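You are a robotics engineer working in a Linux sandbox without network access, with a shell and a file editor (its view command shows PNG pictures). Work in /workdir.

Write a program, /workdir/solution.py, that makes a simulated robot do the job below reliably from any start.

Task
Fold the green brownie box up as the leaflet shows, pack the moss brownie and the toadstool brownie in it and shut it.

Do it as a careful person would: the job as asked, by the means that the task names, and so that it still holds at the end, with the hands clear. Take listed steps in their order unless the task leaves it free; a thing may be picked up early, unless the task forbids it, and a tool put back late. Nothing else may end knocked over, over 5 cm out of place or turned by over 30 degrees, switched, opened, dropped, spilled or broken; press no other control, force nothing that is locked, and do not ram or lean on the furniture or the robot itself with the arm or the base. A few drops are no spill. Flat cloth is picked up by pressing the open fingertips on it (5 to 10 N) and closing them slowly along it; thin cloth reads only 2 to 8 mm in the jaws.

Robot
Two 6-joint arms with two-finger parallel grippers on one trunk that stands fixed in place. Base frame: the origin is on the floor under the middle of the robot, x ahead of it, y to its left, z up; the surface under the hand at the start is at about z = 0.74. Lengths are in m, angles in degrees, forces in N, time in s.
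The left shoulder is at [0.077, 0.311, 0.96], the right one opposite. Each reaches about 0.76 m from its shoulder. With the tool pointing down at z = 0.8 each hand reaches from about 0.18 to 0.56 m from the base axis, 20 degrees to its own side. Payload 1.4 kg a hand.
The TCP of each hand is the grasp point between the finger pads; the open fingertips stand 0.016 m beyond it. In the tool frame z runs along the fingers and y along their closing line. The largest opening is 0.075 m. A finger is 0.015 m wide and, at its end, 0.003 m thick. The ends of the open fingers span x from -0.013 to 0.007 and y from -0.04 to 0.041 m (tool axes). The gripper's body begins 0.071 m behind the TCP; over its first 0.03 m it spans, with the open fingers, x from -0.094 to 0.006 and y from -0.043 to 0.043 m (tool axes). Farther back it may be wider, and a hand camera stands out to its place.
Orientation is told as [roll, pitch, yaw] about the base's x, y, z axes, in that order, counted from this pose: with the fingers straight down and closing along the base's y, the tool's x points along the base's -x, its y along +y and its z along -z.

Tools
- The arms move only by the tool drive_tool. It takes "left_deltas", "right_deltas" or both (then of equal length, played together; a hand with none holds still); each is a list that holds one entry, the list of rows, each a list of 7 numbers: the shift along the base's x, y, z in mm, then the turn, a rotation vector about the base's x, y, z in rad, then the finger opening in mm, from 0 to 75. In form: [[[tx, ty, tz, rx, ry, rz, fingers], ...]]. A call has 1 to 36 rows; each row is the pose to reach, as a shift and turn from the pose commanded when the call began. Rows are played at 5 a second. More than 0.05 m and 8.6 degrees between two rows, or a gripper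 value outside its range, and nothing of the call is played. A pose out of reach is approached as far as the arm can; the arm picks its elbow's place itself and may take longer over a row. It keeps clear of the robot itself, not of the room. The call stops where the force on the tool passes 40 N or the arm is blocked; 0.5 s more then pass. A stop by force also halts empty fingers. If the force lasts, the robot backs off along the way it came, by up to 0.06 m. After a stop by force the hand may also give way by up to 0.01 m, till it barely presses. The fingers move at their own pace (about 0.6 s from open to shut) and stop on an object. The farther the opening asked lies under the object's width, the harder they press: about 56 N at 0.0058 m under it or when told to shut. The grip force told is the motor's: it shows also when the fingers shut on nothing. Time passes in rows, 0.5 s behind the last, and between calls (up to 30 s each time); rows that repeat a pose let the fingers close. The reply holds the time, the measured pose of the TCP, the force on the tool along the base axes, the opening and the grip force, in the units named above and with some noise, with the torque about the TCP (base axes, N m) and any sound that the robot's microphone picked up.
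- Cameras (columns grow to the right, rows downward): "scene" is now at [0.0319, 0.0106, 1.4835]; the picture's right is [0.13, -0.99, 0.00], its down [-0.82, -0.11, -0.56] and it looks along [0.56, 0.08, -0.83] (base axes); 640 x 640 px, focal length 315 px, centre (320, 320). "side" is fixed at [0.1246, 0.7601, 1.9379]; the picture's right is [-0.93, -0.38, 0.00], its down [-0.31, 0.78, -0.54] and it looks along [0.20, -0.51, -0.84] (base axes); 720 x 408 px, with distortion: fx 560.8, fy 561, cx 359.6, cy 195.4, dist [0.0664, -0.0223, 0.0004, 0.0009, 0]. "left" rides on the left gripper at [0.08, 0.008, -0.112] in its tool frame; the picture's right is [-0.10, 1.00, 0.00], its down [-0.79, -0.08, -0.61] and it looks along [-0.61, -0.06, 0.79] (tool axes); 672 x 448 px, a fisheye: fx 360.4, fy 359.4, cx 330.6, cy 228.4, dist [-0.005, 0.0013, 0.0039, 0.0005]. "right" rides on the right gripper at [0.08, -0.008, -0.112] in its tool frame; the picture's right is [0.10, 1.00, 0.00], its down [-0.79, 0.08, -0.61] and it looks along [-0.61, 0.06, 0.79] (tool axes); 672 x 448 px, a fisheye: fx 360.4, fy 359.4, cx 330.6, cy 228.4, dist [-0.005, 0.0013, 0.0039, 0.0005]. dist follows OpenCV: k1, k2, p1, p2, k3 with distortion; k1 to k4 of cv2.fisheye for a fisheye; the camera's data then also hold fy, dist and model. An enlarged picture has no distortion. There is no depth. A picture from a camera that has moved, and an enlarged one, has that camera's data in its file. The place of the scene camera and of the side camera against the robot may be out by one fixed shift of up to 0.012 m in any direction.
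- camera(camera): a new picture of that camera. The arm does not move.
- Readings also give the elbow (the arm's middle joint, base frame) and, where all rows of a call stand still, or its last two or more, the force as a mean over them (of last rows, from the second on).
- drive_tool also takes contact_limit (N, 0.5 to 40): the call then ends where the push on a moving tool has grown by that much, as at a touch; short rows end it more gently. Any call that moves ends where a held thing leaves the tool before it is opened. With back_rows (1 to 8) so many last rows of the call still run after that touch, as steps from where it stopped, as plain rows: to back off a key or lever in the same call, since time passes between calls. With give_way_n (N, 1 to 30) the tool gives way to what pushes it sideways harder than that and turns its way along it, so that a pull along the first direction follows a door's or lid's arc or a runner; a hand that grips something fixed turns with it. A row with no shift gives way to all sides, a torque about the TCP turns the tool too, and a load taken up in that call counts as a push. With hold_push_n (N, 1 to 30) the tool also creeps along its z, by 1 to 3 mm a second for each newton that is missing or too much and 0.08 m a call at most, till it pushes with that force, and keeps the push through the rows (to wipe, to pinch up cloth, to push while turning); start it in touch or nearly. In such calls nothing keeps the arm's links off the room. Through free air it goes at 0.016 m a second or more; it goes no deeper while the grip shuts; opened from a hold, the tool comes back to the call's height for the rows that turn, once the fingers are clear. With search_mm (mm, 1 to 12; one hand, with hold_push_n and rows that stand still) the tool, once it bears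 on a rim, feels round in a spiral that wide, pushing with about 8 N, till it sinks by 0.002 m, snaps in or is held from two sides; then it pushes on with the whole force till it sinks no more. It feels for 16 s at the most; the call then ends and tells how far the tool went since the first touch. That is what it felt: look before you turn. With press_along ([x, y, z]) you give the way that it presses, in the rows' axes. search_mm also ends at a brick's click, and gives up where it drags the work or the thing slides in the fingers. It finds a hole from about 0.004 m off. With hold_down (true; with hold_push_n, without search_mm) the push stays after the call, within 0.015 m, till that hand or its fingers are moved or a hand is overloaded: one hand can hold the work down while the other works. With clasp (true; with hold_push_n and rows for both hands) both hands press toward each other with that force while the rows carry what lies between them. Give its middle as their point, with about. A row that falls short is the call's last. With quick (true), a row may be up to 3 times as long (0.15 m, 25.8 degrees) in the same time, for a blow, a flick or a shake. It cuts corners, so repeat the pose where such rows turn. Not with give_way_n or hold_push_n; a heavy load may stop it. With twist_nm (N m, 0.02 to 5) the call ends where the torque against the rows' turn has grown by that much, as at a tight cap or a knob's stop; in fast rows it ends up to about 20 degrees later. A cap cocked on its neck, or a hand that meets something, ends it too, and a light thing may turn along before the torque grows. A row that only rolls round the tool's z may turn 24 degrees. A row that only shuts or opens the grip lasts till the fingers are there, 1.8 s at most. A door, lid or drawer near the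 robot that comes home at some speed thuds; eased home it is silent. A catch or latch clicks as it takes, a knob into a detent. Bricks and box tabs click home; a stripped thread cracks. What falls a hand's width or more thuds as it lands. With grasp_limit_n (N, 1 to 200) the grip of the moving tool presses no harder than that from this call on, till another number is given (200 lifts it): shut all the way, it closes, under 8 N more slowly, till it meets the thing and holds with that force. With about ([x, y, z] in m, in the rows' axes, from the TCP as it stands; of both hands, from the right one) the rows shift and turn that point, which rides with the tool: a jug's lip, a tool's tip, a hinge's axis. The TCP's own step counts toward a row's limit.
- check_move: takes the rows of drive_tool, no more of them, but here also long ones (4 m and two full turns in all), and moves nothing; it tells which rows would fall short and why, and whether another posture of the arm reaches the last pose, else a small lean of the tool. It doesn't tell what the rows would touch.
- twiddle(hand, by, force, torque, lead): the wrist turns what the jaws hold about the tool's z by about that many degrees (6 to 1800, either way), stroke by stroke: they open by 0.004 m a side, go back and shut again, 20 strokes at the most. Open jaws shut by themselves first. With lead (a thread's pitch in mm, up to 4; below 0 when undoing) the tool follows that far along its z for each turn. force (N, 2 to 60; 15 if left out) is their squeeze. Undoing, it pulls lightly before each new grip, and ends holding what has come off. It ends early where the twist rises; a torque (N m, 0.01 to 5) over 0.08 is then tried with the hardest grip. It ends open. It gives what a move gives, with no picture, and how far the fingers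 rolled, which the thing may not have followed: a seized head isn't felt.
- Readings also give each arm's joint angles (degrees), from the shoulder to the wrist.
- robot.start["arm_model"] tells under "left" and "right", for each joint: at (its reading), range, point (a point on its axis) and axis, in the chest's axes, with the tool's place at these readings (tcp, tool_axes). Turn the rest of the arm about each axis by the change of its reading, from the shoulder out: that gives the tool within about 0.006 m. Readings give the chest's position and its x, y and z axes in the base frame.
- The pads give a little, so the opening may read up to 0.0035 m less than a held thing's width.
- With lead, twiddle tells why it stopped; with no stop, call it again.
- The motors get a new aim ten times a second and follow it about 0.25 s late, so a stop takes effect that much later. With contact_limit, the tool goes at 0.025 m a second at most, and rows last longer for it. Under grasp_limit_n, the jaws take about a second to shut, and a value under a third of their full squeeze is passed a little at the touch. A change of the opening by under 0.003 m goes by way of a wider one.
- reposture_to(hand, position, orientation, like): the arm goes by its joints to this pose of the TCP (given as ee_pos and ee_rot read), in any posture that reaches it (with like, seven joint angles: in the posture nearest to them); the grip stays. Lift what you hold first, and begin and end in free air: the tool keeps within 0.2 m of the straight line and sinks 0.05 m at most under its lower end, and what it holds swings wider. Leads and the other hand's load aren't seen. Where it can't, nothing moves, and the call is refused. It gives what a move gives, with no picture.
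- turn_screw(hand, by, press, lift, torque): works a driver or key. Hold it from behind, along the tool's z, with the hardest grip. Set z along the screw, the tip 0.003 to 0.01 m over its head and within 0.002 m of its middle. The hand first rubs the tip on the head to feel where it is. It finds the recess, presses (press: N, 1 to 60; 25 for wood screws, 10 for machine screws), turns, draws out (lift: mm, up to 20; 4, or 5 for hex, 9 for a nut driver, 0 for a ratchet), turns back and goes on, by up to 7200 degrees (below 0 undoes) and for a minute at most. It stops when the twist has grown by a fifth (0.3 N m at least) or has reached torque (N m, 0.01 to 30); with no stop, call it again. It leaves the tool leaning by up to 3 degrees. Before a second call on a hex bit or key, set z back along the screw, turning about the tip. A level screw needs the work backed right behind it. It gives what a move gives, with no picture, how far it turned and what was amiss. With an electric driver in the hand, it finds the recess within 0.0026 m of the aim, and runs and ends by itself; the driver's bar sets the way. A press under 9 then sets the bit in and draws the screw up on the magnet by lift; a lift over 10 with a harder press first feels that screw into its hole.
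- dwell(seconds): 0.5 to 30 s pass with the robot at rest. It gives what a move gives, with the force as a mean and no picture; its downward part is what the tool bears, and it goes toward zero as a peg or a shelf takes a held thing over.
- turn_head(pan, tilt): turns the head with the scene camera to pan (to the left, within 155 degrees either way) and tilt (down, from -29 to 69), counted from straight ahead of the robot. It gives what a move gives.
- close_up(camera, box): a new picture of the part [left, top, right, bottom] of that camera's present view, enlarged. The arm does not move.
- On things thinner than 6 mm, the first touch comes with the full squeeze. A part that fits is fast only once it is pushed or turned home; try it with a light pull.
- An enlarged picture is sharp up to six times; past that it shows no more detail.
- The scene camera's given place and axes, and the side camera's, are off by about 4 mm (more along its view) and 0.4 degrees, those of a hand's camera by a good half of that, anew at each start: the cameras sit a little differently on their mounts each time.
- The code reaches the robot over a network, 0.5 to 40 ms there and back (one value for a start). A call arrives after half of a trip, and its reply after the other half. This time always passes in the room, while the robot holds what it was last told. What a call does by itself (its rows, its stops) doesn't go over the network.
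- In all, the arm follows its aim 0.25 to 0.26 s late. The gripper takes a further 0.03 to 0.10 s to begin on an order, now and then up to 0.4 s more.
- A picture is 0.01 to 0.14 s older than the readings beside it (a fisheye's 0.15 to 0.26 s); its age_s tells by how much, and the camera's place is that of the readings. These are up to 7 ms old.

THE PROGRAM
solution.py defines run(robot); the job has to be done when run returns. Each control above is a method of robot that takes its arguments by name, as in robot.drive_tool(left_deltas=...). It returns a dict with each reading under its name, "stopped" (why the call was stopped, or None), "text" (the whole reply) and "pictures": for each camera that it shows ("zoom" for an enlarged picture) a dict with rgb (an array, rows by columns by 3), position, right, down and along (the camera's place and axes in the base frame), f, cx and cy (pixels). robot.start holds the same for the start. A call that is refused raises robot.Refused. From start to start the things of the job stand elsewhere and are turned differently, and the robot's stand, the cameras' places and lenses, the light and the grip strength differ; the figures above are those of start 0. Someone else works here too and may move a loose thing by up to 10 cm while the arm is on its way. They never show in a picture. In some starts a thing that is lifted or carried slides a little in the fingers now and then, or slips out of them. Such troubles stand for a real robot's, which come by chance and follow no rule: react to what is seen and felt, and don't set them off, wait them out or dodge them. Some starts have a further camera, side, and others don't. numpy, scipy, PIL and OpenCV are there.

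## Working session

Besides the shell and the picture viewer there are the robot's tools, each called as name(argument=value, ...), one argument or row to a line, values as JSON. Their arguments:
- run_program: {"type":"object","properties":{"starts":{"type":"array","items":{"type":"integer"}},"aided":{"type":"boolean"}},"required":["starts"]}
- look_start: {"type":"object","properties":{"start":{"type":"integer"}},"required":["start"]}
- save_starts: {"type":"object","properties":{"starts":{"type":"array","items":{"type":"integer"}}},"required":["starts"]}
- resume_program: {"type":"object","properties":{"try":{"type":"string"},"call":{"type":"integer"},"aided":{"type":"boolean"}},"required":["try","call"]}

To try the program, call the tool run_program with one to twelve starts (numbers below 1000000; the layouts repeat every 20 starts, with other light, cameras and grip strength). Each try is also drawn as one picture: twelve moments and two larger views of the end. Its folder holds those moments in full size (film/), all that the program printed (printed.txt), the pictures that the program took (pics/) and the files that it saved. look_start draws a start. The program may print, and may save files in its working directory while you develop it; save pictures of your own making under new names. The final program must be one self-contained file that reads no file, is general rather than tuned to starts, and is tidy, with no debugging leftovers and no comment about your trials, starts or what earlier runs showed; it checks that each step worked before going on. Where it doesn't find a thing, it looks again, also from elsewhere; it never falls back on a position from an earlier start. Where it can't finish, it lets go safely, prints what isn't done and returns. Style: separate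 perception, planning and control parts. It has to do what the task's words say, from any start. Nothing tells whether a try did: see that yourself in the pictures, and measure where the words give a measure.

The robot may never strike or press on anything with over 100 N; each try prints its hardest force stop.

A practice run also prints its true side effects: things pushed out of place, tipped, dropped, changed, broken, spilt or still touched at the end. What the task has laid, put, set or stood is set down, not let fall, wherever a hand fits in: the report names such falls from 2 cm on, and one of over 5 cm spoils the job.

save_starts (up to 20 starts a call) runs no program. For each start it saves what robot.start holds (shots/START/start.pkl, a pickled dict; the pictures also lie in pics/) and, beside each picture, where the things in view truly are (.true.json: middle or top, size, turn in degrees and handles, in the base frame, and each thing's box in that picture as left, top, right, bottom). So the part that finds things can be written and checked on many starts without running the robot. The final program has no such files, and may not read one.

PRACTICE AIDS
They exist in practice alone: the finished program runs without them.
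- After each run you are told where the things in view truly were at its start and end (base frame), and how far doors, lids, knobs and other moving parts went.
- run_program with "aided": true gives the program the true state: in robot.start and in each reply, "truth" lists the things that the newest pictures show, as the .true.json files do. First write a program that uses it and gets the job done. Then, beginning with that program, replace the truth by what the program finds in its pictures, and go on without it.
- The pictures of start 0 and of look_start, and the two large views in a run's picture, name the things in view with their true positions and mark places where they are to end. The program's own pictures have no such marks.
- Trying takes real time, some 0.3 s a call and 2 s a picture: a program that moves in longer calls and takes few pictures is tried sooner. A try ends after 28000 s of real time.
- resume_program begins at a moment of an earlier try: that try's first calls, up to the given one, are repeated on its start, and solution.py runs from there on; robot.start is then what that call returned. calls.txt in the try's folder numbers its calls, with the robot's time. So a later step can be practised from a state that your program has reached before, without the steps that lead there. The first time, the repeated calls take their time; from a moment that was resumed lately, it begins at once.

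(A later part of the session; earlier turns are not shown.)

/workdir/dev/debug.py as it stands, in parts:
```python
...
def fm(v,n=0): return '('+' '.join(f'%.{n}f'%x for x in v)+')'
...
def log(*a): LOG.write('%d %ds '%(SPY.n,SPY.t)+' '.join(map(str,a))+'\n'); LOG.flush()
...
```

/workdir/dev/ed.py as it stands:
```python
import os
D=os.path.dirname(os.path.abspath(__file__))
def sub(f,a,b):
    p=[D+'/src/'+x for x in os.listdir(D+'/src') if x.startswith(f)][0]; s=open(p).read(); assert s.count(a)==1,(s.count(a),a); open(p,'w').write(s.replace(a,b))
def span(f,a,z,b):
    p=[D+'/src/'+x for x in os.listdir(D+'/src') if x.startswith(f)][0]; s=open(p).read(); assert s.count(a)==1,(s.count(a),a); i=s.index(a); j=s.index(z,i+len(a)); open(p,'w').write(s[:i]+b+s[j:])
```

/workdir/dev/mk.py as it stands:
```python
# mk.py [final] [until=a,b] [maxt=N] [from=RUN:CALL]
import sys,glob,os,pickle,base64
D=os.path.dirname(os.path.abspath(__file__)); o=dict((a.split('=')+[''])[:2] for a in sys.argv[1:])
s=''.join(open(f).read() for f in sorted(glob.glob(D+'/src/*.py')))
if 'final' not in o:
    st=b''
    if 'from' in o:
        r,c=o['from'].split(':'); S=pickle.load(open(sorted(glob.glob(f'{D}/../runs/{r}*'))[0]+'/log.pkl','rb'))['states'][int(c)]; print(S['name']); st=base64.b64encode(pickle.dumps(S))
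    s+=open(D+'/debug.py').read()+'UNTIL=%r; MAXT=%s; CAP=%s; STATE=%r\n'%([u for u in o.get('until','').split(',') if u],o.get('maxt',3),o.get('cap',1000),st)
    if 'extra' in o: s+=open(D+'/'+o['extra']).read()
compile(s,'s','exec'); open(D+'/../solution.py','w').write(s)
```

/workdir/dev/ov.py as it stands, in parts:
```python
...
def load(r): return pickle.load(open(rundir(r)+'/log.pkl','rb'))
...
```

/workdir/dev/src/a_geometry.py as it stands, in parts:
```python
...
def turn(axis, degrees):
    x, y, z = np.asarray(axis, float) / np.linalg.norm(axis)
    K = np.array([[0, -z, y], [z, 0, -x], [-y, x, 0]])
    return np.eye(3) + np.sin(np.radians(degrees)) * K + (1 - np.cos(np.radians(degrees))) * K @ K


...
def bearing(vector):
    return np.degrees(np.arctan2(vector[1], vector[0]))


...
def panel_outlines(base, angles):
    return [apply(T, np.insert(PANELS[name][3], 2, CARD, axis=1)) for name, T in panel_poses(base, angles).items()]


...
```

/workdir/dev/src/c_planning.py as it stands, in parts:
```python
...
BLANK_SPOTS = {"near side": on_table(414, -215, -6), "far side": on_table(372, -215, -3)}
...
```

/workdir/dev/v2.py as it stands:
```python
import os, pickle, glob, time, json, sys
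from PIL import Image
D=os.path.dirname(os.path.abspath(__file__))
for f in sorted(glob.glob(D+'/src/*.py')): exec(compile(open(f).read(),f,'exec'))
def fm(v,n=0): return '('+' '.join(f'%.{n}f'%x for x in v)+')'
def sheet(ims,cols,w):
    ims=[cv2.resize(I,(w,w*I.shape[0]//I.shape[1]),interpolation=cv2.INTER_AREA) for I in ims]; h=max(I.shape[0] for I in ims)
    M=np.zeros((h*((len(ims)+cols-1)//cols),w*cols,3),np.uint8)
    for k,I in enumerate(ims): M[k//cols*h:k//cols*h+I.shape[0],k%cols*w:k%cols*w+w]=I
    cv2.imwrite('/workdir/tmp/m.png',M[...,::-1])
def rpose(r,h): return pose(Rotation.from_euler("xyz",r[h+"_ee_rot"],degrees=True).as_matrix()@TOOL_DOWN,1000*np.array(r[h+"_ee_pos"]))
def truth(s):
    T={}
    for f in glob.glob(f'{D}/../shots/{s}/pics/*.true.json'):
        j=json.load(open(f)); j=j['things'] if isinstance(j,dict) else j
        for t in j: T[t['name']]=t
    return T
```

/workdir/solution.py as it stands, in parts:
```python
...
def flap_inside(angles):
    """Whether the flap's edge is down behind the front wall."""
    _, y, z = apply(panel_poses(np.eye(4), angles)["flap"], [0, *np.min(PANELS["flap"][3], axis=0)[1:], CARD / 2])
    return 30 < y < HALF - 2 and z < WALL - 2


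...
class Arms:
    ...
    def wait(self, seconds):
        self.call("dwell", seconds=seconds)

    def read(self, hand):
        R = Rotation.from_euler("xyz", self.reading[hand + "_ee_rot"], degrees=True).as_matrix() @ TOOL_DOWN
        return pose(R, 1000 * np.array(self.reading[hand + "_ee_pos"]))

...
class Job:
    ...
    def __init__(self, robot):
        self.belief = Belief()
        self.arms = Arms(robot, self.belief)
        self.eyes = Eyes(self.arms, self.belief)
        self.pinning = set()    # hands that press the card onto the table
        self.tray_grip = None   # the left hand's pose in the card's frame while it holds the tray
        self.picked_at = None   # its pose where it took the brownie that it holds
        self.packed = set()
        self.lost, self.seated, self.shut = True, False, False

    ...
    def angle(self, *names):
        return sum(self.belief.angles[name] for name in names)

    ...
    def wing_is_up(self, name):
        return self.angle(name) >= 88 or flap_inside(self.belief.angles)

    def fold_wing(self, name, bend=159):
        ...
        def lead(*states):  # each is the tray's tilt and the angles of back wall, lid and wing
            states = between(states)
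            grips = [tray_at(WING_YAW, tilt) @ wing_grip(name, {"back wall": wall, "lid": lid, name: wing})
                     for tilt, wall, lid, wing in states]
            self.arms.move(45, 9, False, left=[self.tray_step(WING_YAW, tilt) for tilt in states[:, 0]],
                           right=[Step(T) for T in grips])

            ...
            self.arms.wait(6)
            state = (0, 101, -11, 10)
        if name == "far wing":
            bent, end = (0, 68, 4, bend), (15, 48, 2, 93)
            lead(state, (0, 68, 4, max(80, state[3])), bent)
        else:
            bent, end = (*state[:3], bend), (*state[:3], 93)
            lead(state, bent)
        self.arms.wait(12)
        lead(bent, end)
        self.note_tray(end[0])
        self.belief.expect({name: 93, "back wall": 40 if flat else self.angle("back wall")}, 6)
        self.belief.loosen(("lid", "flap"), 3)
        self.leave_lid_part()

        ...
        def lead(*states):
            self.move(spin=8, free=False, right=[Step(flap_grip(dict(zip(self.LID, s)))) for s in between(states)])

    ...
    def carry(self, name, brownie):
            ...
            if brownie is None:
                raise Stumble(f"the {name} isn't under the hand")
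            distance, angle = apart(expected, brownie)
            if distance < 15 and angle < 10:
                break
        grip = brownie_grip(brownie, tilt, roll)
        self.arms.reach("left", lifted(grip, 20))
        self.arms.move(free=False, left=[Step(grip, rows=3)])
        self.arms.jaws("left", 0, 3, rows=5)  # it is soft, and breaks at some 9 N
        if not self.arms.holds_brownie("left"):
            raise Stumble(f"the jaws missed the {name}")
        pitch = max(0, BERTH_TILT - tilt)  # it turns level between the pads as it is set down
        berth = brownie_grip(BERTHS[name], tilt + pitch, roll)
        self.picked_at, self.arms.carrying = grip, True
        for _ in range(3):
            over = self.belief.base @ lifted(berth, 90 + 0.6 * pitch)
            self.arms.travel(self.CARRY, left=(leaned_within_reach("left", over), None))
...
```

```bash
cd /workdir/dev; python3 - <<'EOF'
from ov import *
import glob
for d in sorted(glob.glob('../runs/0[5-6]*')):
    if not os.path.exists(d+'/log.pkl'): continue
    L=load(os.path.basename(d))
    if 'all' not in L or 'calls' not in L: continue
    first={}; out=[]
    picks=[c[0] for c in L['calls'] if c[1]=='drive_tool' and c[2].get('grasp_limit_n')==3]
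    for n,v in sorted(L['all'].items()):
        for t in v.get('things',[]):
            k=t['name']
            if k.startswith('green') or 'centre' not in t or k in('forked fir half','pointed fir half'): continue
            c=np.array(t['centre'])*1000
            if k in first and np.linalg.norm(c-first[k])>12 and not (k.endswith(' brownie') and picks and n>picks[0] and (k[0]=='m' or len(picks)>1 and n>picks[1])): out.append((n,k[:9],fm(c-first[k])))
            first[k]=c
    stops=[(c[0],c[4].split('>')[0],c[3]['stopped'][15:60]) for c in L['calls'] if c[3].get('stopped') and 'roll_wall' not in c[4] and 'held' in c[3]['stopped']]
    if out or stops: print(d[8:],out[:4],stops[:3])
EOF
```

```text
050_start1 [(611, 'moss brow', '(-17 -307 63)'), (620, 'moss brow', '(3 0 -68)'), (643, 'moss brow', '(-64 -28 0)'), (643, 'toadstool', '(-70 -255 43)')] []
051_start13 [(455, 'moss brow', '(-76 -256 68)'), (464, 'moss brow', '(1 0 -73)'), (486, 'toadstool', '(-148 -261 68)'), (495, 'toadstool', '(7 1 -73)')] []
051_start8 [(491, 'moss brow', '(40 -292 69)'), (500, 'moss brow', '(-3 8 -74)'), (523, 'toadstool', '(-27 -259 69)'), (532, 'toadstool', '(2 9 -74)')] []
052_start0 [(342, 'moss brow', '(-181 -252 67)'), (351, 'moss brow', '(-1 1 -72)'), (374, 'toadstool', '(-239 -203 56)'), (381, 'toadstool', '(3 -4 -61)')] [(251, 'fold_wing:1539', '28 (right hand): the held thing left the tool')]
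052_start1 [(103, 'brownie b', '(15 -3 0)'), (441, 'moss brow', '(-13 -308 67)'), (450, 'moss brow', '(-2 1 -72)'), (473, 'toadstool', '(-70 -259 61)')] []
052_start12 [(361, 'moss brow', '(-89 -391 64)'), (370, 'moss brow', '(2 8 -69)'), (392, 'toadstool', '(79 -423 63)'), (401, 'toadstool', '(6 7 -68)')] []
052_start16 [(353, 'moss brow', '(-191 -242 65)'), (362, 'moss brow', '(-2 -3 -70)'), (383, 'toadstool', '(-16 -236 69)'), (392, 'toadstool', '(2 -2 -74)')] []
052_start4 [(393, 'moss brow', '(39 -264 67)'), (402, 'moss brow', '(-2 1 -72)'), (423, 'moss brow', '(-47 -77 0)'), (423, 'toadstool', '(-20 -216 52)')] [(427, 'pack:1577', '7 (left hand): the held thing left the tool; ')]
052_start6 [(366, 'moss brow', '(-173 -258 67)'), (375, 'moss brow', '(6 1 -72)'), (398, 'toadstool', '(-220 -197 61)'), (407, 'toadstool', '(4 -1 -66)')] []
053_start103 [(347, 'moss brow', '(-4 -302 89)'), (357, 'moss brow', '(5 4 -94)'), (379, 'toadstool', '(-74 -324 79)'), (388, 'toadstool', '(10 -2 -84)')] []
053_start105 [(325, 'moss brow', '(-97 -444 77)'), (335, 'moss brow', '(-1 7 -82)'), (356, 'toadstool', '(69 -421 81)'), (366, 'toadstool', '(7 9 -86)')] []
053_start109 [(392, 'moss brow', '(25 -202 95)'), (401, 'moss brow', '(-1 1 -100)'), (422, 'toadstool', '(-41 -178 82)'), (431, 'toadstool', '(3 -4 -87)')] []
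053_start110 [(332, 'moss brow', '(-120 -301 87)'), (342, 'moss brow', '(1 -1 -92)'), (363, 'toadstool', '(52 -294 81)'), (371, 'toadstool', '(6 -6 -86)')] []
053_start111 [(349, 'moss brow', '(-16 -242 70)'), (356, 'moss brow', '(7 -7 -75)'), (408, 'toadstool', '(-83 -247 81)'), (417, 'toadstool', '(5 -4 -86)')] []
053_start114 [(317, 'moss brow', '(-50 -375 83)'), (324, 'moss brow', '(4 0 -88)'), (423, 'toadstool', '(118 -351 87)'), (432, 'toadstool', '(10 -4 -92)')] []
053_start115 [(562, 'moss brow', '(-136 -250 87)'), (571, 'moss brow', '(-5 2 -92)'), (593, 'toadstool', '(35 -272 96)'), (600, 'toadstool', '(1 0 -101)')] []
053_start117 [(213, 'cottage d', '(-6 -46 0)'), (213, 'cottage f', '(8 -42 0)'), (379, 'fir dryin', '(2 -36 0)'), (392, 'moss brow', '(-170 -153 79)')] []
053_start119 [(318, 'moss brow', '(-192 -214 91)'), (328, 'moss brow', '(-3 2 -96)'), (350, 'toadstool', '(-28 -179 95)'), (359, 'toadstool', '(7 -9 -100)')] []
054_start102 [(324, 'moss brow', '(115 -319 101)'), (331, 'moss brow', '(-1 -9 -106)'), (352, 'toadstool', '(50 -325 86)'), (360, 'toadstool', '(1 -2 -91)')] [(320, 'pack:1666', '3 (left hand): the held thing left the tool; '), (348, 'pack:1666', '3 (left hand): the held thing left the tool; ')]
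054_start107 [(411, 'moss brow', '(-45 -428 81)'), (420, 'moss brow', '(5 1 -86)'), (550, 'toadstool', '(120 -382 98)'), (559, 'toadstool', '(10 -9 -103)')] [(260, 'fold_wing:1628', '28 (right hand): the held thing left the tool'), (352, 'pack:1666', '1 (left hand): the held thing left the tool; '), (380, 'pack:1666', '2 (left hand): the held thing left the tool; ')]
054_start109 [(394, 'moss brow', '(26 -197 86)'), (401, 'moss brow', '(1 -3 -91)'), (424, 'toadstool', '(-38 -178 81)'), (433, 'toadstool', '(4 -5 -86)')] [(390, 'pack:1666', '3 (left hand): the held thing left the tool; '), (420, 'pack:1666', '3 (left hand): the held thing left the tool; ')]
054_start111 [(339, 'moss brow', '(-23 -246 77)'), (348, 'moss brow', '(-5 1 -82)'), (371, 'toadstool', '(-86 -239 76)'), (380, 'toadstool', '(0 -4 -81)')] [(367, 'pack:1666', '3 (left hand): the held thing left the tool; ')]
054_start117 [(360, 'moss brow', '(-166 -149 74)'), (369, 'moss brow', '(6 -1 -79)'), (391, 'toadstool', '(-135 -266 63)'), (399, 'toadstool', '(16 -4 -68)')] []
054_start118 [(343, 'moss brow', '(-221 -304 77)'), (352, 'moss brow', '(3 1 -82)'), (403, 'toadstool', '(-48 -316 75)'), (410, 'toadstool', '(4 -1 -80)')] [(339, 'pack:1666', '3 (left hand): the held thing left the tool; '), (372, 'pack:1666', '1 (left hand): the held thing left the tool; '), (399, 'pack:1666', '3 (left hand): the held thing left the tool; ')]
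054_start120 [] [(341, 'pack:1666', '3 (left hand): the held thing left the tool; '), (496, 'pack:1666', '3 (left hand): the held thing left the tool; ')]
054_start121 [(360, 'moss brow', '(-24 -310 80)'), (369, 'moss brow', '(4 7 -85)'), (392, 'toadstool', '(-74 -262 76)'), (401, 'toadstool', '(-4 -1 -81)')] [(388, 'pack:1666', '3 (left hand): the held thing left the tool; ')]
054_start126 [(324, 'moss brow', '(-167 -261 83)'), (333, 'moss brow', '(0 -2 -88)'), (355, 'toadstool', '(-221 -195 75)'), (364, 'toadstool', '(8 -6 -80)')] [(320, 'pack:1666', '3 (left hand): the held thing left the tool; '), (351, 'pack:1666', '3 (left hand): the held thing left the tool; ')]
054_start134 [] [(408, 'pack:1666', '1 (left hand): the held thing left the tool; ')]
055_start107 [(33, 'moss brow', '(-3 6 56)'), (39, 'moss brow', '(6 -5 -56)'), (164, 'toadstool', '(1 -1 60)'), (170, 'toadstool', '(0 2 -60)')] []
055_start120 [(31, 'moss brow', '(-2 3 49)'), (37, 'moss brow', '(2 -2 -49)'), (163, 'toadstool', '(-11 7 37)'), (169, 'toadstool', '(24 -10 -37)')] []
055_start134 [(31, 'moss brow', '(-2 1 57)'), (37, 'moss brow', '(4 -1 -57)'), (157, 'toadstool', '(1 0 58)'), (163, 'toadstool', '(1 -2 -58)')] []
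056_start145 [] [(345, 'pack:1680', '9 (left hand): the held thing left the tool; ')]
060_start141 [(83, 'brownie b', '(16 -3 0)')] []
064_start175 [] [(263, 'fold_wing:1671', '19 (right hand): the held thing left the tool')]
064_start177 [] [(300, 'fold_wing:1676', '28 (right hand): the held thing left the tool')]
064_start189 [(382, 'toadstool', '(-28 12 0)')] []
```

```bash
cd /workdir/dev; python3 - <<'EOF'
from ov import *
import glob
for r in ['060_start141','064_start181','054_start121','052_start1']:
    L=load(r); last=None; print(r)
    for n,v in sorted(L['all'].items()):
        for t in v.get('things',[]):
            if t['name'].startswith('brownie b'):
                c=np.array(t['centre'])*1000
                if last is None or np.linalg.norm(c-last)>1.5:
                    B=v['truth'][0]
                    print('  ',n,t['name'],fm(c),t.get('size'),t['yaw'],t['tilt'],'box',B is not None and fm(B[:2,3])+'%.0f'%bearing(B[:3,0]), [c_[4] for c_ in L['calls'] if c_[0]==n]); last=c
EOF
awk '$1<=90' ../runs/060_start141/log.txt | grep -v jaws | cut -c1-150
```

```text
060_start141
   20 brownie box leaflet (631 -327 873) [0.42, 0.193, 0.265] -108.0 0 box (399 -208)-7 ['loosen_side:1388>drag_blank:1383']
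   83 brownie box leaflet (647 -330 873) [0.42, 0.193, 0.265] -104.0 0 box (377 -218)-6 ['loosen_side:1389>approach:1289']
064_start181
   19 brownie box leaflet (635 -327 873) [0.42, 0.193, 0.265] -108.0 0 box (394 -207)-6 ['loosen_side:1392>drag_blank:1387']
   68 brownie box leaflet (641 -329 873) [0.42, 0.193, 0.265] -106.0 0 box (379 -217)-4 ['loosen_side:1393>approach:1293']
054_start121
   19 brownie box leaflet (640 -333 873) [0.42, 0.193, 0.265] -108.0 0 box (401 -208)-7 ['loosen_side:1361>drag_blank:1356']
   65 brownie box leaflet (645 -334 873) [0.42, 0.193, 0.265] -107.0 0 box (383 -217)-4 ['loosen_side:1362>approach:1263']
052_start1
   19 brownie box leaflet (631 -328 873) [0.42, 0.193, 0.265] -106.0 0 box (394 -195)-4 ['loosen_side:1278>drag_blank:1273']
   103 brownie box leaflet (646 -331 873) [0.42, 0.193, 0.265] -103.0 0 box (378 -212)-5 ['loosen_side:1279>approach:1190']
0 0s == find the card
3 3s   mount left True (-0.2 -0.4 0.1 0.0 -0.0 0.2)
4 3s   mount right True (-0.1 1.2 -0.3 -0.1 -0.0 0.0)
8 6s  #8 S ok 273*0.88 (264 -115)3 mv1 err(-6 12 1)+0.2 t0/0 
8 6s =>  
8 6s == loosen the near side
9 10s look loosen_side:1388>drag_blank:1376>pin:1308>approach:1289 
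11 11s  #11 R ok 159*0.81 (267 -124)3 mv9 err(-3 3 1)+0.1 t0/0 
18 23s look loosen_side:1388>drag_blank:1383 
21 24s  #20 S ok 428*0.84 (398 -205)-7 mv23 err(-1 3 0)-0.1 t0/0 
21 24s  #21 R ok 188*0.85 (394 -207)-7 mv4 err(-5 1 1)-0.2 t0/0 
22 29s look loosen_side:1388>drag_blank:1376>pin:1308>approach:1289 
24 30s  #24 R ok 320*0.77 (396 -207)-7 mv2 err(-3 1 0)-0.2 t0/0 
30 39s look loosen_side:1388>drag_blank:1383 
33 40s  #32 S ok 386*0.86 (411 -218)-9 mv5 err(-3 1 -1)-0.1 t0/0 
33 40s  #33 R ok 290*0.85 (411 -219)-9 mv1 err(-3 -0 -0)-0.1 t0/0 
34 45s look loosen_side:1389>approach:1289 
36 46s  #36 R ok 158*0.78 (410 -219)-9 mv0 err(-4 -0 -0)-0.1 t0/0 
49 66s look loosen_side:1408 
52 67s  #51 S ok 228*0.90 (409 -219)-9 mv1 err(-4 0 0)-0.1 t0/0 
52 67s  #52 R ok 142*0.70 (408 -219)-9 mv1 err(-5 -0 0)-0.1 t0/0 
52 67s =>  ns=9
52 67s == loosen the far side
53 72s look loosen_side:1388>drag_blank:1376>pin:1308>approach:1289 
55 73s  #55 R ok 295*0.83 (408 -221)-9 mv1 err(-5 -2 0)-0.1 t0/0 
63 86s look loosen_side:1388>drag_blank:1383 
66 87s  #65 S ok 278*0.89 (379 -220)-10 mv13 err(-5 -0 1)+0.2 t0/0 
66 87s  #66 R ok 302*0.85 (379 -220)-10 mv0 err(-5 0 1)+0.2 t0/0 
67 91s look loosen_side:1388>drag_blank:1376>pin:1308>approach:1289 
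69 92s  #69 R ok 292*0.82 (379 -220)-10 mv0 err(-5 0 0)+0.2 t0/0 
77 105s look loosen_side:1388>drag_blank:1383 
80 106s  #79 S ok 271*0.87 (371 -218)-7 mv7 err(-6 -0 1)-0.5 t0/0 
80 106s  #80 R ok 300*0.84 (371 -218)-6 mv0 err(-6 -0 1)-0.5 t0/0 
81 111s look loosen_side:1389>approach:1289 
83 112s  #83 R ok 210*0.70 (372 -218)-6 mv1 err(-5 0 1)-0.4 t0/0 
```

```bash
cd /workdir/dev; python3 - <<'EOF'
from ov import *
import glob
for d in sorted(glob.glob('../runs/06[04]_*')):
    L=load(os.path.basename(d)); out=[]
    for n,name,k,rep,wh in L['calls']:
        if name=='drive_tool' and wh.startswith('fold_wing') and 'lead' in wh or 'fold_flap' in wh and 'lead' in wh:
            out.append('%.1f%s'%(1000*rep['right_finger_gap'],fm(rep['right_contact_force']) if len(out) in(1,3) else ''))
    print(d[-3:],' '.join(out))
EOF
```

```text
141 1.8 1.8(4 3 2) 1.8 1.9(-1 1 1) 1.9 2.1 2.1
142 1.6 1.9(5 2 2) 1.6 1.9(-0 -1 3) 1.9 1.9 1.9
146 1.9 1.9(4 3 4) 1.9 1.9(1 1 2) 1.9 2.2 2.2
147 1.7 1.7(3 3 2) 1.7 1.7(1 1 3) 1.7 2.2 2.2
148 1.8 1.8(5 2 4) 1.8 1.9(-0 1 2) 1.9 2.1 2.1
149 1.7 1.7(2 2 5) 1.7 1.7(-0 0 4) 1.7 2.2 2.2
151 1.8 1.8(4 2 4) 1.8 1.8(-0 1 2) 1.8 2.1 2.1
153 1.7 1.7(4 2 3) 1.7 1.7(0 -0 4) 1.7 2.2 2.2
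154 1.9 1.9(5 2 2) 1.9 1.9(0 0 4) 1.9 2.0 2.0
158 1.9 1.9(4 3 2) 1.6 1.9(0 1 1) 1.9 2.2 2.2
160 1.8 1.8(4 1 3) 1.8 1.8(0 1 3) 1.8 2.1 2.1
165 1.8 1.8(6 3 3) 1.8 1.8(1 1 3) 1.8 2.1 2.1
163 1.8 1.8(4 3 4) 1.8 2.1(-0 1 3) 1.8 2.1 2.1
164 1.9 1.9(3 3 4) 1.6 1.9(0 3 2) 1.9 2.2 2.2
170 1.9 1.9(5 2 3) 1.7 1.9(2 0 3) 1.9 2.0 2.0
172 1.7 1.7(5 3 3) 1.7 1.7(1 0 3) 1.7 2.0 2.0
175 0.0 0.0(-9 -2 -2) 0.0 0.0(-7 1 -3) 1.8 1.8 1.8 2.0 2.0 2.1 2.1
176 1.6 1.6(4 2 3) 1.6 1.8(0 1 2) 1.8 2.1 2.1
177 1.1 0.0(2 0 -1) 0.0 0.0(-8 2 -4) 1.9 1.9 1.9 1.9 2.3 2.3
179 1.7 1.7(4 2 2) 1.7 1.7(-1 1 1) 1.7 2.0 2.0
180 1.8 1.8(4 3 2) 1.6 2.0(-0 0 3) 1.8 2.0 2.0
181 1.9 1.9(4 3 2) 1.9 1.9(2 1 3) 1.9 2.2 2.2
187 1.8 1.8(4 3 3) 1.8 1.8(-1 2 2) 1.8 2.0 2.0
189 1.6 1.6(4 2 4) 1.6 2.0(-0 1 3) 2.0 2.0 2.0
```

```bash
cd /workdir/dev; python3 - <<'EOF'
from ov import *
import glob,json
seen={}
for d in sorted(glob.glob('../runs/0[5-6]*')):
    if not os.path.exists(d+'/log.pkl'): continue
    lay=int(d.split('start')[1])%20
    L=load(os.path.basename(d))
    for n,v in sorted(L.get('all',{}).items()):
        hit=[t for t in v.get('things',[]) if t['name'].startswith('brownie b')]
        if hit:
            t=hit[0]; seen.setdefault(lay,[]).append((n,np.array(t['centre'])*1000,t['yaw'])); break
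for i in range(20):
    for f in sorted(glob.glob(f'../shots/{i}/pics/*.true.json')):
        J=json.load(open(f)); th=J['things'] if isinstance(J,dict) else J
        for t in th:
            if t['name'].startswith('brownie b'): seen.setdefault(i,[]).insert(0,(0,np.array(t['centre'])*1000,t['yaw']))
pts=np.vstack(panel_outlines(BLANK_SPOTS['near side'],{}))[:,:2]
for lay in sorted(seen):
    n,c,yaw=seen[lay][0]; loc=(pts-c[:2])@turn(Z,yaw)[:2,:2]
    gap=np.maximum(np.abs(loc[:,0])-210,np.abs(loc[:,1])-96.5).min()
    print(lay,n,fm(c),yaw,'gap %.0f'%gap,[fm(s[1][:2]) for s in seen[lay][1:6]])
EOF
```

```text
0 84 (706 -267 873) -107.0 gap 36 ['(706 -267)', '(706 -267)', '(706 -267)', '(706 -267)']
1 195 (624 -326 873) -106.0 gap -25 ['(625 -325)', '(631 -328)', '(640 -333)', '(631 -327)', '(635 -327)']
2 180 (710 -113 873) -96.0 gap 53 ['(710 -113)', '(710 -113)']
3 210 (788 -192 873) -81.0 gap 121 ['(788 -192)', '(788 -192)', '(788 -192)']
4 19 (641 -295 873) -95.0 gap 1 ['(646 -295)', '(640 -295)']
5 66 (690 -187 873) -80.0 gap 23 ['(690 -187)', '(690 -187)']
6 295 (749 -247 873) -93.0 gap 102 ['(749 -247)', '(749 -247)', '(749 -247)']
7 150 (675 -43 873) -103.0 gap -6 ['(678 -42)', '(677 -46)']
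8 162 (706 -217 873) -84.0 gap 42 ['(706 -217)', '(706 -217)']
9 217 (742 -245 873) -102.0 gap 85 ['(742 -245)', '(742 -244)', '(742 -245)']
10 152 (735 -66 873) -103.0 gap 57 ['(735 -66)', '(735 -66)']
11 168 (725 -100 873) -97.0 gap 62 ['(725 -100)', '(725 -100)']
12 82 (663 -181 873) -101.0 gap 0 ['(663 -181)', '(671 -185)']
14 137 (678 -128 873) -85.0 gap 23 ['(678 -128)', '(678 -128)']
15 66 (683 -247 873) -98.0 gap 37 ['(683 -247)', '(683 -247)']
16 199 (714 -229 873) -85.0 gap 50 ['(714 -229)', '(714 -229)', '(714 -229)']
17 95 (729 -252 873) -87.0 gap 68 ['(729 -252)', '(729 -252)', '(729 -252)']
18 167 (724 -108 873) -90.0 gap 70 ['(724 -108)', '(724 -108)']
19 21 (651 -424 873) -107.0 gap 27 ['(651 -424)', '(650 -425)']
```

```bash
cd /workdir; awk '$1>=332 && $1<=400' runs/056_start145/log.txt | cut -c1-170; cat runs/056_start145/printed.txt; awk '$1>=372 && $1<=402' runs/064_start189/log.txt | cut -c1-170
```

```text
332 593s  #332 S ok 462*0.95 (406 -110)-2 mv1 err(-5 0 0)+0.1 t0/0 T=86~7 I=66~9
336 595s  #336 moss brownie (457 321 748)104 true (467 325 748)103 t0
339 599s  #339 moss brownie (445 328 748)106 true (467 325 748)103 t0
344 606s   jaws left 71.9->45.0 (0,3)
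345 609s   stopped stopped in row 9 (left hand): the held thing left the tool; the commanded pose is now the measured one
345 609s !! <run_path>.Stumble: stopped in row 9 (left hand): the held thing left the tool; the commanded pose is now the measured one ['pack:1680', 'carry:1716', 'travel
347 611s   jaws right 74.7->74.7 (90,None)
350 615s   jaws left 0.0->25.1 (25,None)
353 620s look recover:1343 
357 621s  #355 S ok 465*0.95 (406 -110)-2 mv0 err(-5 0 0)+0.0 t0/0 T=86~7 I=65~9
357 621s  #356 L NO 73*0.58 (406 -110)-2 mv0 err(-5 0 0)+0.0 t0/0 T=86~7 I=65~9
357 621s  #357 R ok 385*0.91 (406 -110)-2 mv0 err(-5 0 0)+0.0 t0/0 T=86~7 I=65~9
357 621s =>  F=89 T=86 I=65 B=36 f=55 ns=91 nw=95 nfe=90 nbe=90 fs=91 fw=92 ffe=90 fbe=88
357 621s == pack the moss brownie
358 623s look pack:1677 
360 624s  #360 S ok 462*0.96 (406 -110)-2 mv0 err(-5 0 0)+0.0 t0/0 T=86~7 I=65~9
364 627s  #364 moss brownie (464 286 748)97 true (473 289 748)97 t0
367 631s  #367 moss brownie (454 292 748)101 true (473 289 748)97 t0
372 638s   jaws left 70.4->42.8 (0,3)
373 643s look pack:1680>carry:1717 l g43 F(0 0 2)
375 644s  #375 L NO 121*0.50 (406 -110)-2 mv0 err(-5 0 0)+0.0 t0/0 T=86~7/81 I=65~9/99
376 644s  #376 S ok 354*0.97 (406 -110)-2 mv0 err(-5 0 0)+0.0 t0/0 T=86~7/81 I=65~9/99
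376 644s  #375 L NO 121*0.50 (406 -110)-2 mv0 err(-5 0 0)+0.0 t0/0 T=86~7/81 I=65~9/99
381 652s   jaws left 42.8->55.8 (56,None)
383 658s look pack:1683 
385 659s  #385 S ok 499*0.94 (404 -109)-2 mv2 err(-5 0 1)+0.2 t0/0 T=86~7 I=65~9
389 662s  #389 moss brownie (381 -110 743)1 true (387 -110 743)1 t0
389 662s =>  F=89 T=86 I=65 B=36 f=55 ns=91 nw=95 nfe=91 nbe=90 fs=91 fw=92 ffe=90 fbe=88
389 662s == pack the toadstool brownie
390 663s look pack:1677 
392 664s  #392 S ok 503*0.95 (404 -109)-2 mv0 err(-5 0 1)+0.2 t0/0 T=86~7 I=65~9
396 667s  #396 toadstool brownie (341 294 748)103 true (350 298 748)103 t0
399 670s  #399 toadstool brownie (325 299 748)106 true (350 298 748)103 t0
Trying to pack the moss brownie: stopped in row 9 (left hand): the held thing left the tool; the commanded pose is now the measured one
The box is folded, packed and shut.
372 644s  #372 moss brownie (381 -112 743)179 true (394 -104 743)0 t0
372 644s =>  F=90 T=91 I=88 B=37 f=55 ns=91 nw=94 nfe=90 nbe=90 fs=91 fw=93 ffe=90 fbe=90
372 644s == pack the toadstool brownie
373 645s look pack:1711 
375 646s  #375 S ok 486*0.95 (405 -105)-2 mv0 err(-14 -8 1)-0.6 t0/0 
379 649s  #379 toadstool brownie (474 62 748)79 true (487 73 748)79 t0
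382 654s  #382 toadstool brownie (442 80 748)79 true (459 85 748)78 t0
385 657s  #385 toadstool brownie (442 81 748)79 true (459 85 748)78 t0
388 663s   jaws left 72.0->42.4 (0,3)
389 667s look pack:1714>carry:1751 l g42 F(0 -1 2)
391 668s  #391 L ok 99*0.78 (406 -105)-2 mv0 err(-13 -8 1)-0.6 t0/0 
396 675s   jaws left 42.4->56.4 (56,None)
398 682s look pack:1717 
400 683s  #400 S ok 466*0.95 (406 -105)-2 mv1 err(-14 -8 1)-0.9 t0/0 
```

```bash
cd /workdir; grep -h "jaws left.*(0,3)" runs/056_*/log.txt runs/06[04]_*/log.txt | sed 's/.*->//; s/ .*//' | sort -n | tr '\n' ' '; echo; cd dev; python3 - <<'EOF'
from ov import *
L=load('056_start145')
for n,name,k,rep,wh in L['calls']:
    if 343<=n<=346 or 372<=n<=373: print(n,name,wh[-30:],rep['left_ee_pos'],rep['left_finger_gap'],rep['left_grip_force'],rep.get('heard'),rep.get('stopped'), len(k.get('left_deltas',[[]])[0]))
L=load('064_start189')
for n,name,k,rep,wh in L['calls']:
    if 388<=n<=396 and name=='drive_tool': print(n,name,wh[-30:],rep['left_ee_pos'],rep['left_finger_gap'],rep['left_grip_force'])
EOF
sed -n 1,400p ../runs/056_start145/calls.txt | sed -n 344,348p | cut -c1-200; ls ../runs/056_start145
```

```text
41.0 41.3 41.3 41.7 42.2 42.3 42.4 42.6 42.8 42.8 42.8 42.8 42.8 42.8 42.9 42.9 42.9 42.9 42.9 42.9 43.0 43.1 43.1 43.2 43.2 43.2 43.3 43.5 43.5 43.6 43.7 43.7 43.7 43.7 43.7 43.8 43.8 43.8 43.8 43.8 43.8 43.8 43.8 43.8 43.8 43.8 43.9 43.9 43.9 43.9 44.0 44.0 44.0 44.0 44.0 44.0 44.2 44.2 44.5 44.5 44.6 44.7 44.7 44.8 44.8 45.0 45.6 
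343 drive_tool pack:1680>carry:1707 [0.4589, 0.327, 0.7688] 0.0719 0.0 None None 4
344 drive_tool pack:1680>carry:1708 [0.4593, 0.3277, 0.7688] 0.045 2.5 None None 5
345 drive_tool pack:1680>carry:1716 [0.4776, 0.2733, 0.8686] 0.0291 0.1 None stopped in row 9 (left hand): the held thing left the tool; the commanded pose is now the measured one 23
346 drive_tool 334>clear_off:1329>let_go:1313 [0.4767, 0.2764, 0.8684] 0.0025 0.0 None None 0
372 drive_tool pack:1680>carry:1708 [0.4743, 0.2901, 0.7776] 0.0428 3.6 None None 5
373 drive_tool pack:1680>carry:1716 [0.3807, -0.1176, 0.8531] 0.0428 3.0 None None 22
388 drive_tool pack:1714>carry:1742 [0.452, 0.0828, 0.7741] 0.0424 4.1
389 drive_tool pack:1714>carry:1750 [0.4437, -0.1028, 0.8634] 0.0424 4.3
392 drive_tool pack:1714>carry:1756 [0.4452, -0.1065, 0.7921] 0.0424 4.5
393 drive_tool pack:1714>carry:1756 [0.445, -0.1047, 0.7865] 0.0424 4.5
394 drive_tool pack:1714>carry:1756 [0.4451, -0.1052, 0.7905] 0.0424 3.9
395 drive_tool pack:1714>carry:1757 [0.4476, -0.1087, 0.7741] 0.0424 3.8
396 drive_tool pack:1714>carry:1759 [0.4483, -0.1098, 0.7738] 0.0564 0.1
344 606.9 s drive_tool
345 609.2 s drive_tool
346 610.7 s drive_tool
347 611.9 s drive_tool
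348 613.0 s drive_tool
calls.txt
film
film.png
log.pkl
log.txt
pics
printed.txt
solution.py
```

```bash
cd /workdir/dev; python3 - <<'EOF'
from ed import *
sub('e','''        self.packed = set()
''','''        self.creased = set()    # wings that have stayed in the jaws till they were bent all the way
        self.packed = set()
''')
sub('e','''        return self.angle(name) >= 88 or flap_inside(self.belief.angles)
''','''        return (name in self.creased and self.angle(name) >= 88) or flap_inside(self.belief.angles)
''')
sub('e','''        self.arms.wait(12)
        lead(bent, end)
''','''        self.arms.wait(12)
        if self.arms.gap("right") > 0.8:
            self.creased.add(name)
        lead(bent, end)
''')
sub('e',"# it is soft, and breaks at some 9 N","# gently, for it is soft and crumbly")
EOF
cd ..; python3 dev/mk.py final; grep -n '#' solution.py | grep -v '# [=-]' | sed 's/^\([0-9]*\):.*  # /\1: /' ; python3 -m pyflakes solution.py 2>&1 | head; awk 'length>120' solution.py | wc -l; grep -n "open(\|pickle\|truth\|print(" solution.py; wc solution.py
```

```text
104: z, back edge's x, thickness
105: its outline
106: the slab that the arms stand on
266: green over red, green over blue
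439: so many neighbouring edge points count as one measurement
440: strength of a border that is as likely chance as not
441: score lost for a point inside or outside the card that has the wrong colour
442: pixels by which the border shows inside the card
505: six joints, then the camera's mount
506: of the joints' errors, from picture to picture
507: what else moves a camera in a single picture
624: hands whose cameras have seen their own fingertips
625: the angles that creases would have if the step in hand had gone wrong
684: a picture is older than the readings beside it
735:# Poses of the tool in the card's frame, unless a base is given.
898: the shut fingertips lie across its top
920: the hand has to lean this much to reach into the tray
1011: N m for a degree of lag
1012: lag with which a joint comes to rest
1013: beyond these the robot takes the arm for blocked
1014: by which dragging fingertips trail their reading
1022: hands whose aims are only known roughly, since a call has ended early
1220: height at which a brownie clears the walls even if it hangs askew
1226: hands that press the card onto the table
1227: the left hand's pose in the card's frame while it holds the tray
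1228: its pose where it took the brownie that it holds
1229: wings that have stayed in the jaws till they were bent all the way
1235: once a later crease is folded there is no going back
1276: whatever it is, let go and look afresh
1400: roll on the outer tip till the inner one bears as well
1427: the rim has to bear on the finger to be taken along
1459: the wrist may not turn as far back as the ear lies
1469: an ear that lies far back is still askew in the jaws
1489: the sides may lean in a little and have to be wedged apart
1529: a side that leans in stops the inner wall; one that leans out lifts its ear against it
1563: the wall springs open, and narrow jaws would lift the tray by it
1652: each is the tray's tilt and the angles of back wall, lid and wing
1745: gently, for it is soft and crumbly
1748: it turns level between the pads as it is set down
1811: the arm and the tray both give way
python3.13: No module named pyflakes
0
1265:                print("Not done: " + "; ".join(stage[0] for stage in undone) + ".")
1268:        print("The box is folded, packed and shut.")
1277:            print(f"Trying to {name}: {trouble}")
 1845 10834 92415 solution.py
```

```bash
cd /workdir; python3 - <<'EOF'
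import ast,re,collections
src=open('solution.py').read(); t=ast.parse(src)
names=collections.Counter(n.id for n in ast.walk(t) if isinstance(n,ast.Name) and isinstance(n.ctx,ast.Load))
names.update(n.attr for n in ast.walk(t) if isinstance(n,ast.Attribute) and isinstance(n.ctx,ast.Load))
for n in ast.walk(t):
    if isinstance(n,(ast.FunctionDef,ast.ClassDef)) and not names[n.name] and not n.name.startswith('__'): print('unused def',n.name)
    if isinstance(n,ast.Name) and isinstance(n.ctx,ast.Store) and not names[n.id] and n.id!='_': print('unused var',n.id,n.lineno)
    if isinstance(n,ast.Attribute) and isinstance(n.ctx,ast.Store) and not names[n.attr]: print('unused attr',n.attr,n.lineno)
    if isinstance(n,(ast.Import,ast.ImportFrom)):
        for a in n.names:
            if not names[(a.asname or a.name).split('.')[0]]: print('unused import',a.name)
    if isinstance(n,ast.FunctionDef):
        used={m.id for m in ast.walk(n) if isinstance(m,ast.Name)}
        for a in n.args.args:
            if a.arg not in used and a.arg!='self': print('unused arg',n.name,a.arg)
EOF
cat dev/dry.py | head -30
```

```text
# kinematic dry run: perfect arm, belief follows expectations; reports margins, hand gaps, platform and card clearance per stage
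import off
from v2 import *
class Fake:
    class Refused(Exception): pass
    def __init__(s,st):
        r=pickle.load(open(f'{D}/../shots/{st}/start.pkl','rb')); s.T={h:rpose(r,h) for h in HANDS}; s.g={h:75 for h in HANDS}; s.t=0; s.start=s.rep(); s.rows=[]; s.shut=2
    def rep(s):
        r={'stopped':None}
        for h in HANDS:
            r[h+'_ee_pos']=s.T[h][:3,3]/1000; r[h+'_ee_rot']=Rotation.from_matrix(s.T[h][:3,:3]@TOOL_DOWN).as_euler('xyz',degrees=True); r[h+'_finger_gap']=s.g[h]/1000; r[h+'_contact_force']=[0,0,-1]; r[h+'_grip_force']=5; r[h+'_moment']=[0,0,0]
        return r
    def dwell(s,seconds): s.t+=seconds; return s.rep()
    def drive_tool(s,**k):
        A=dict(s.T); ds={h:k[h+'_deltas'][0] for h in HANDS if h+'_deltas' in k}
        for i in range(len(next(iter(ds.values())))):
            for h,d in ds.items():
                s.T[h]=pose(Rotation.from_rotvec(d[i][3:6]).as_matrix()@A[h][:3,:3],A[h][:3,3]+d[i][:3]); s.g[h]=d[i][6] or WID.get(stage[0][:4],2)*(h=='left' or stage[0][:4] not in WID)+2*(h=='right' and stage[0][:4] in WID)
            f=sys._getframe(); ls=[]
            while f:
                if f.f_code.co_filename.endswith('e_job.py'): ls.append(f.f_lineno)
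                f=f.f_back
            s.rows.append((dict(s.T),dict(s.g),list(ds),ls[-1],job.belief.base,job.belief.angles)); s.t+=.2
        s.t+=.5; return {**s.rep(),'heard':'click'*(k.get('grasp_limit_n')==8)}
WID={'clic':9,'wing':9,'flap':9,'pack':45}; stage=['']
Arms.STIFFNESS=Arms.STIFFNESS*1e4; Arms.DEAD_BAND=Arms.DEAD_BAND*0
st=int(sys.argv[1]); T=truth(st); robot=Fake(st); job=Job(robot); t=T['green brownie box']; placed=set()
def brown(n):
    if n in placed: return job.belief.base@pose(p=BERTHS[n][:3,3])
    return pose(turn(Z,T[n]['yaw']),np.array(T[n]['centre'])*1000-[0,0,10])
```

```bash
cd /workdir; cp -r dev/src dev/old/src_065; cp solution.py dev/old/solution_065.py; tail -5 solution.py
```

```text
        self.shut = self.lid_angle() > 174 and flap_inside(self.belief.angles)


def run(robot):
    Job(robot).run()
```

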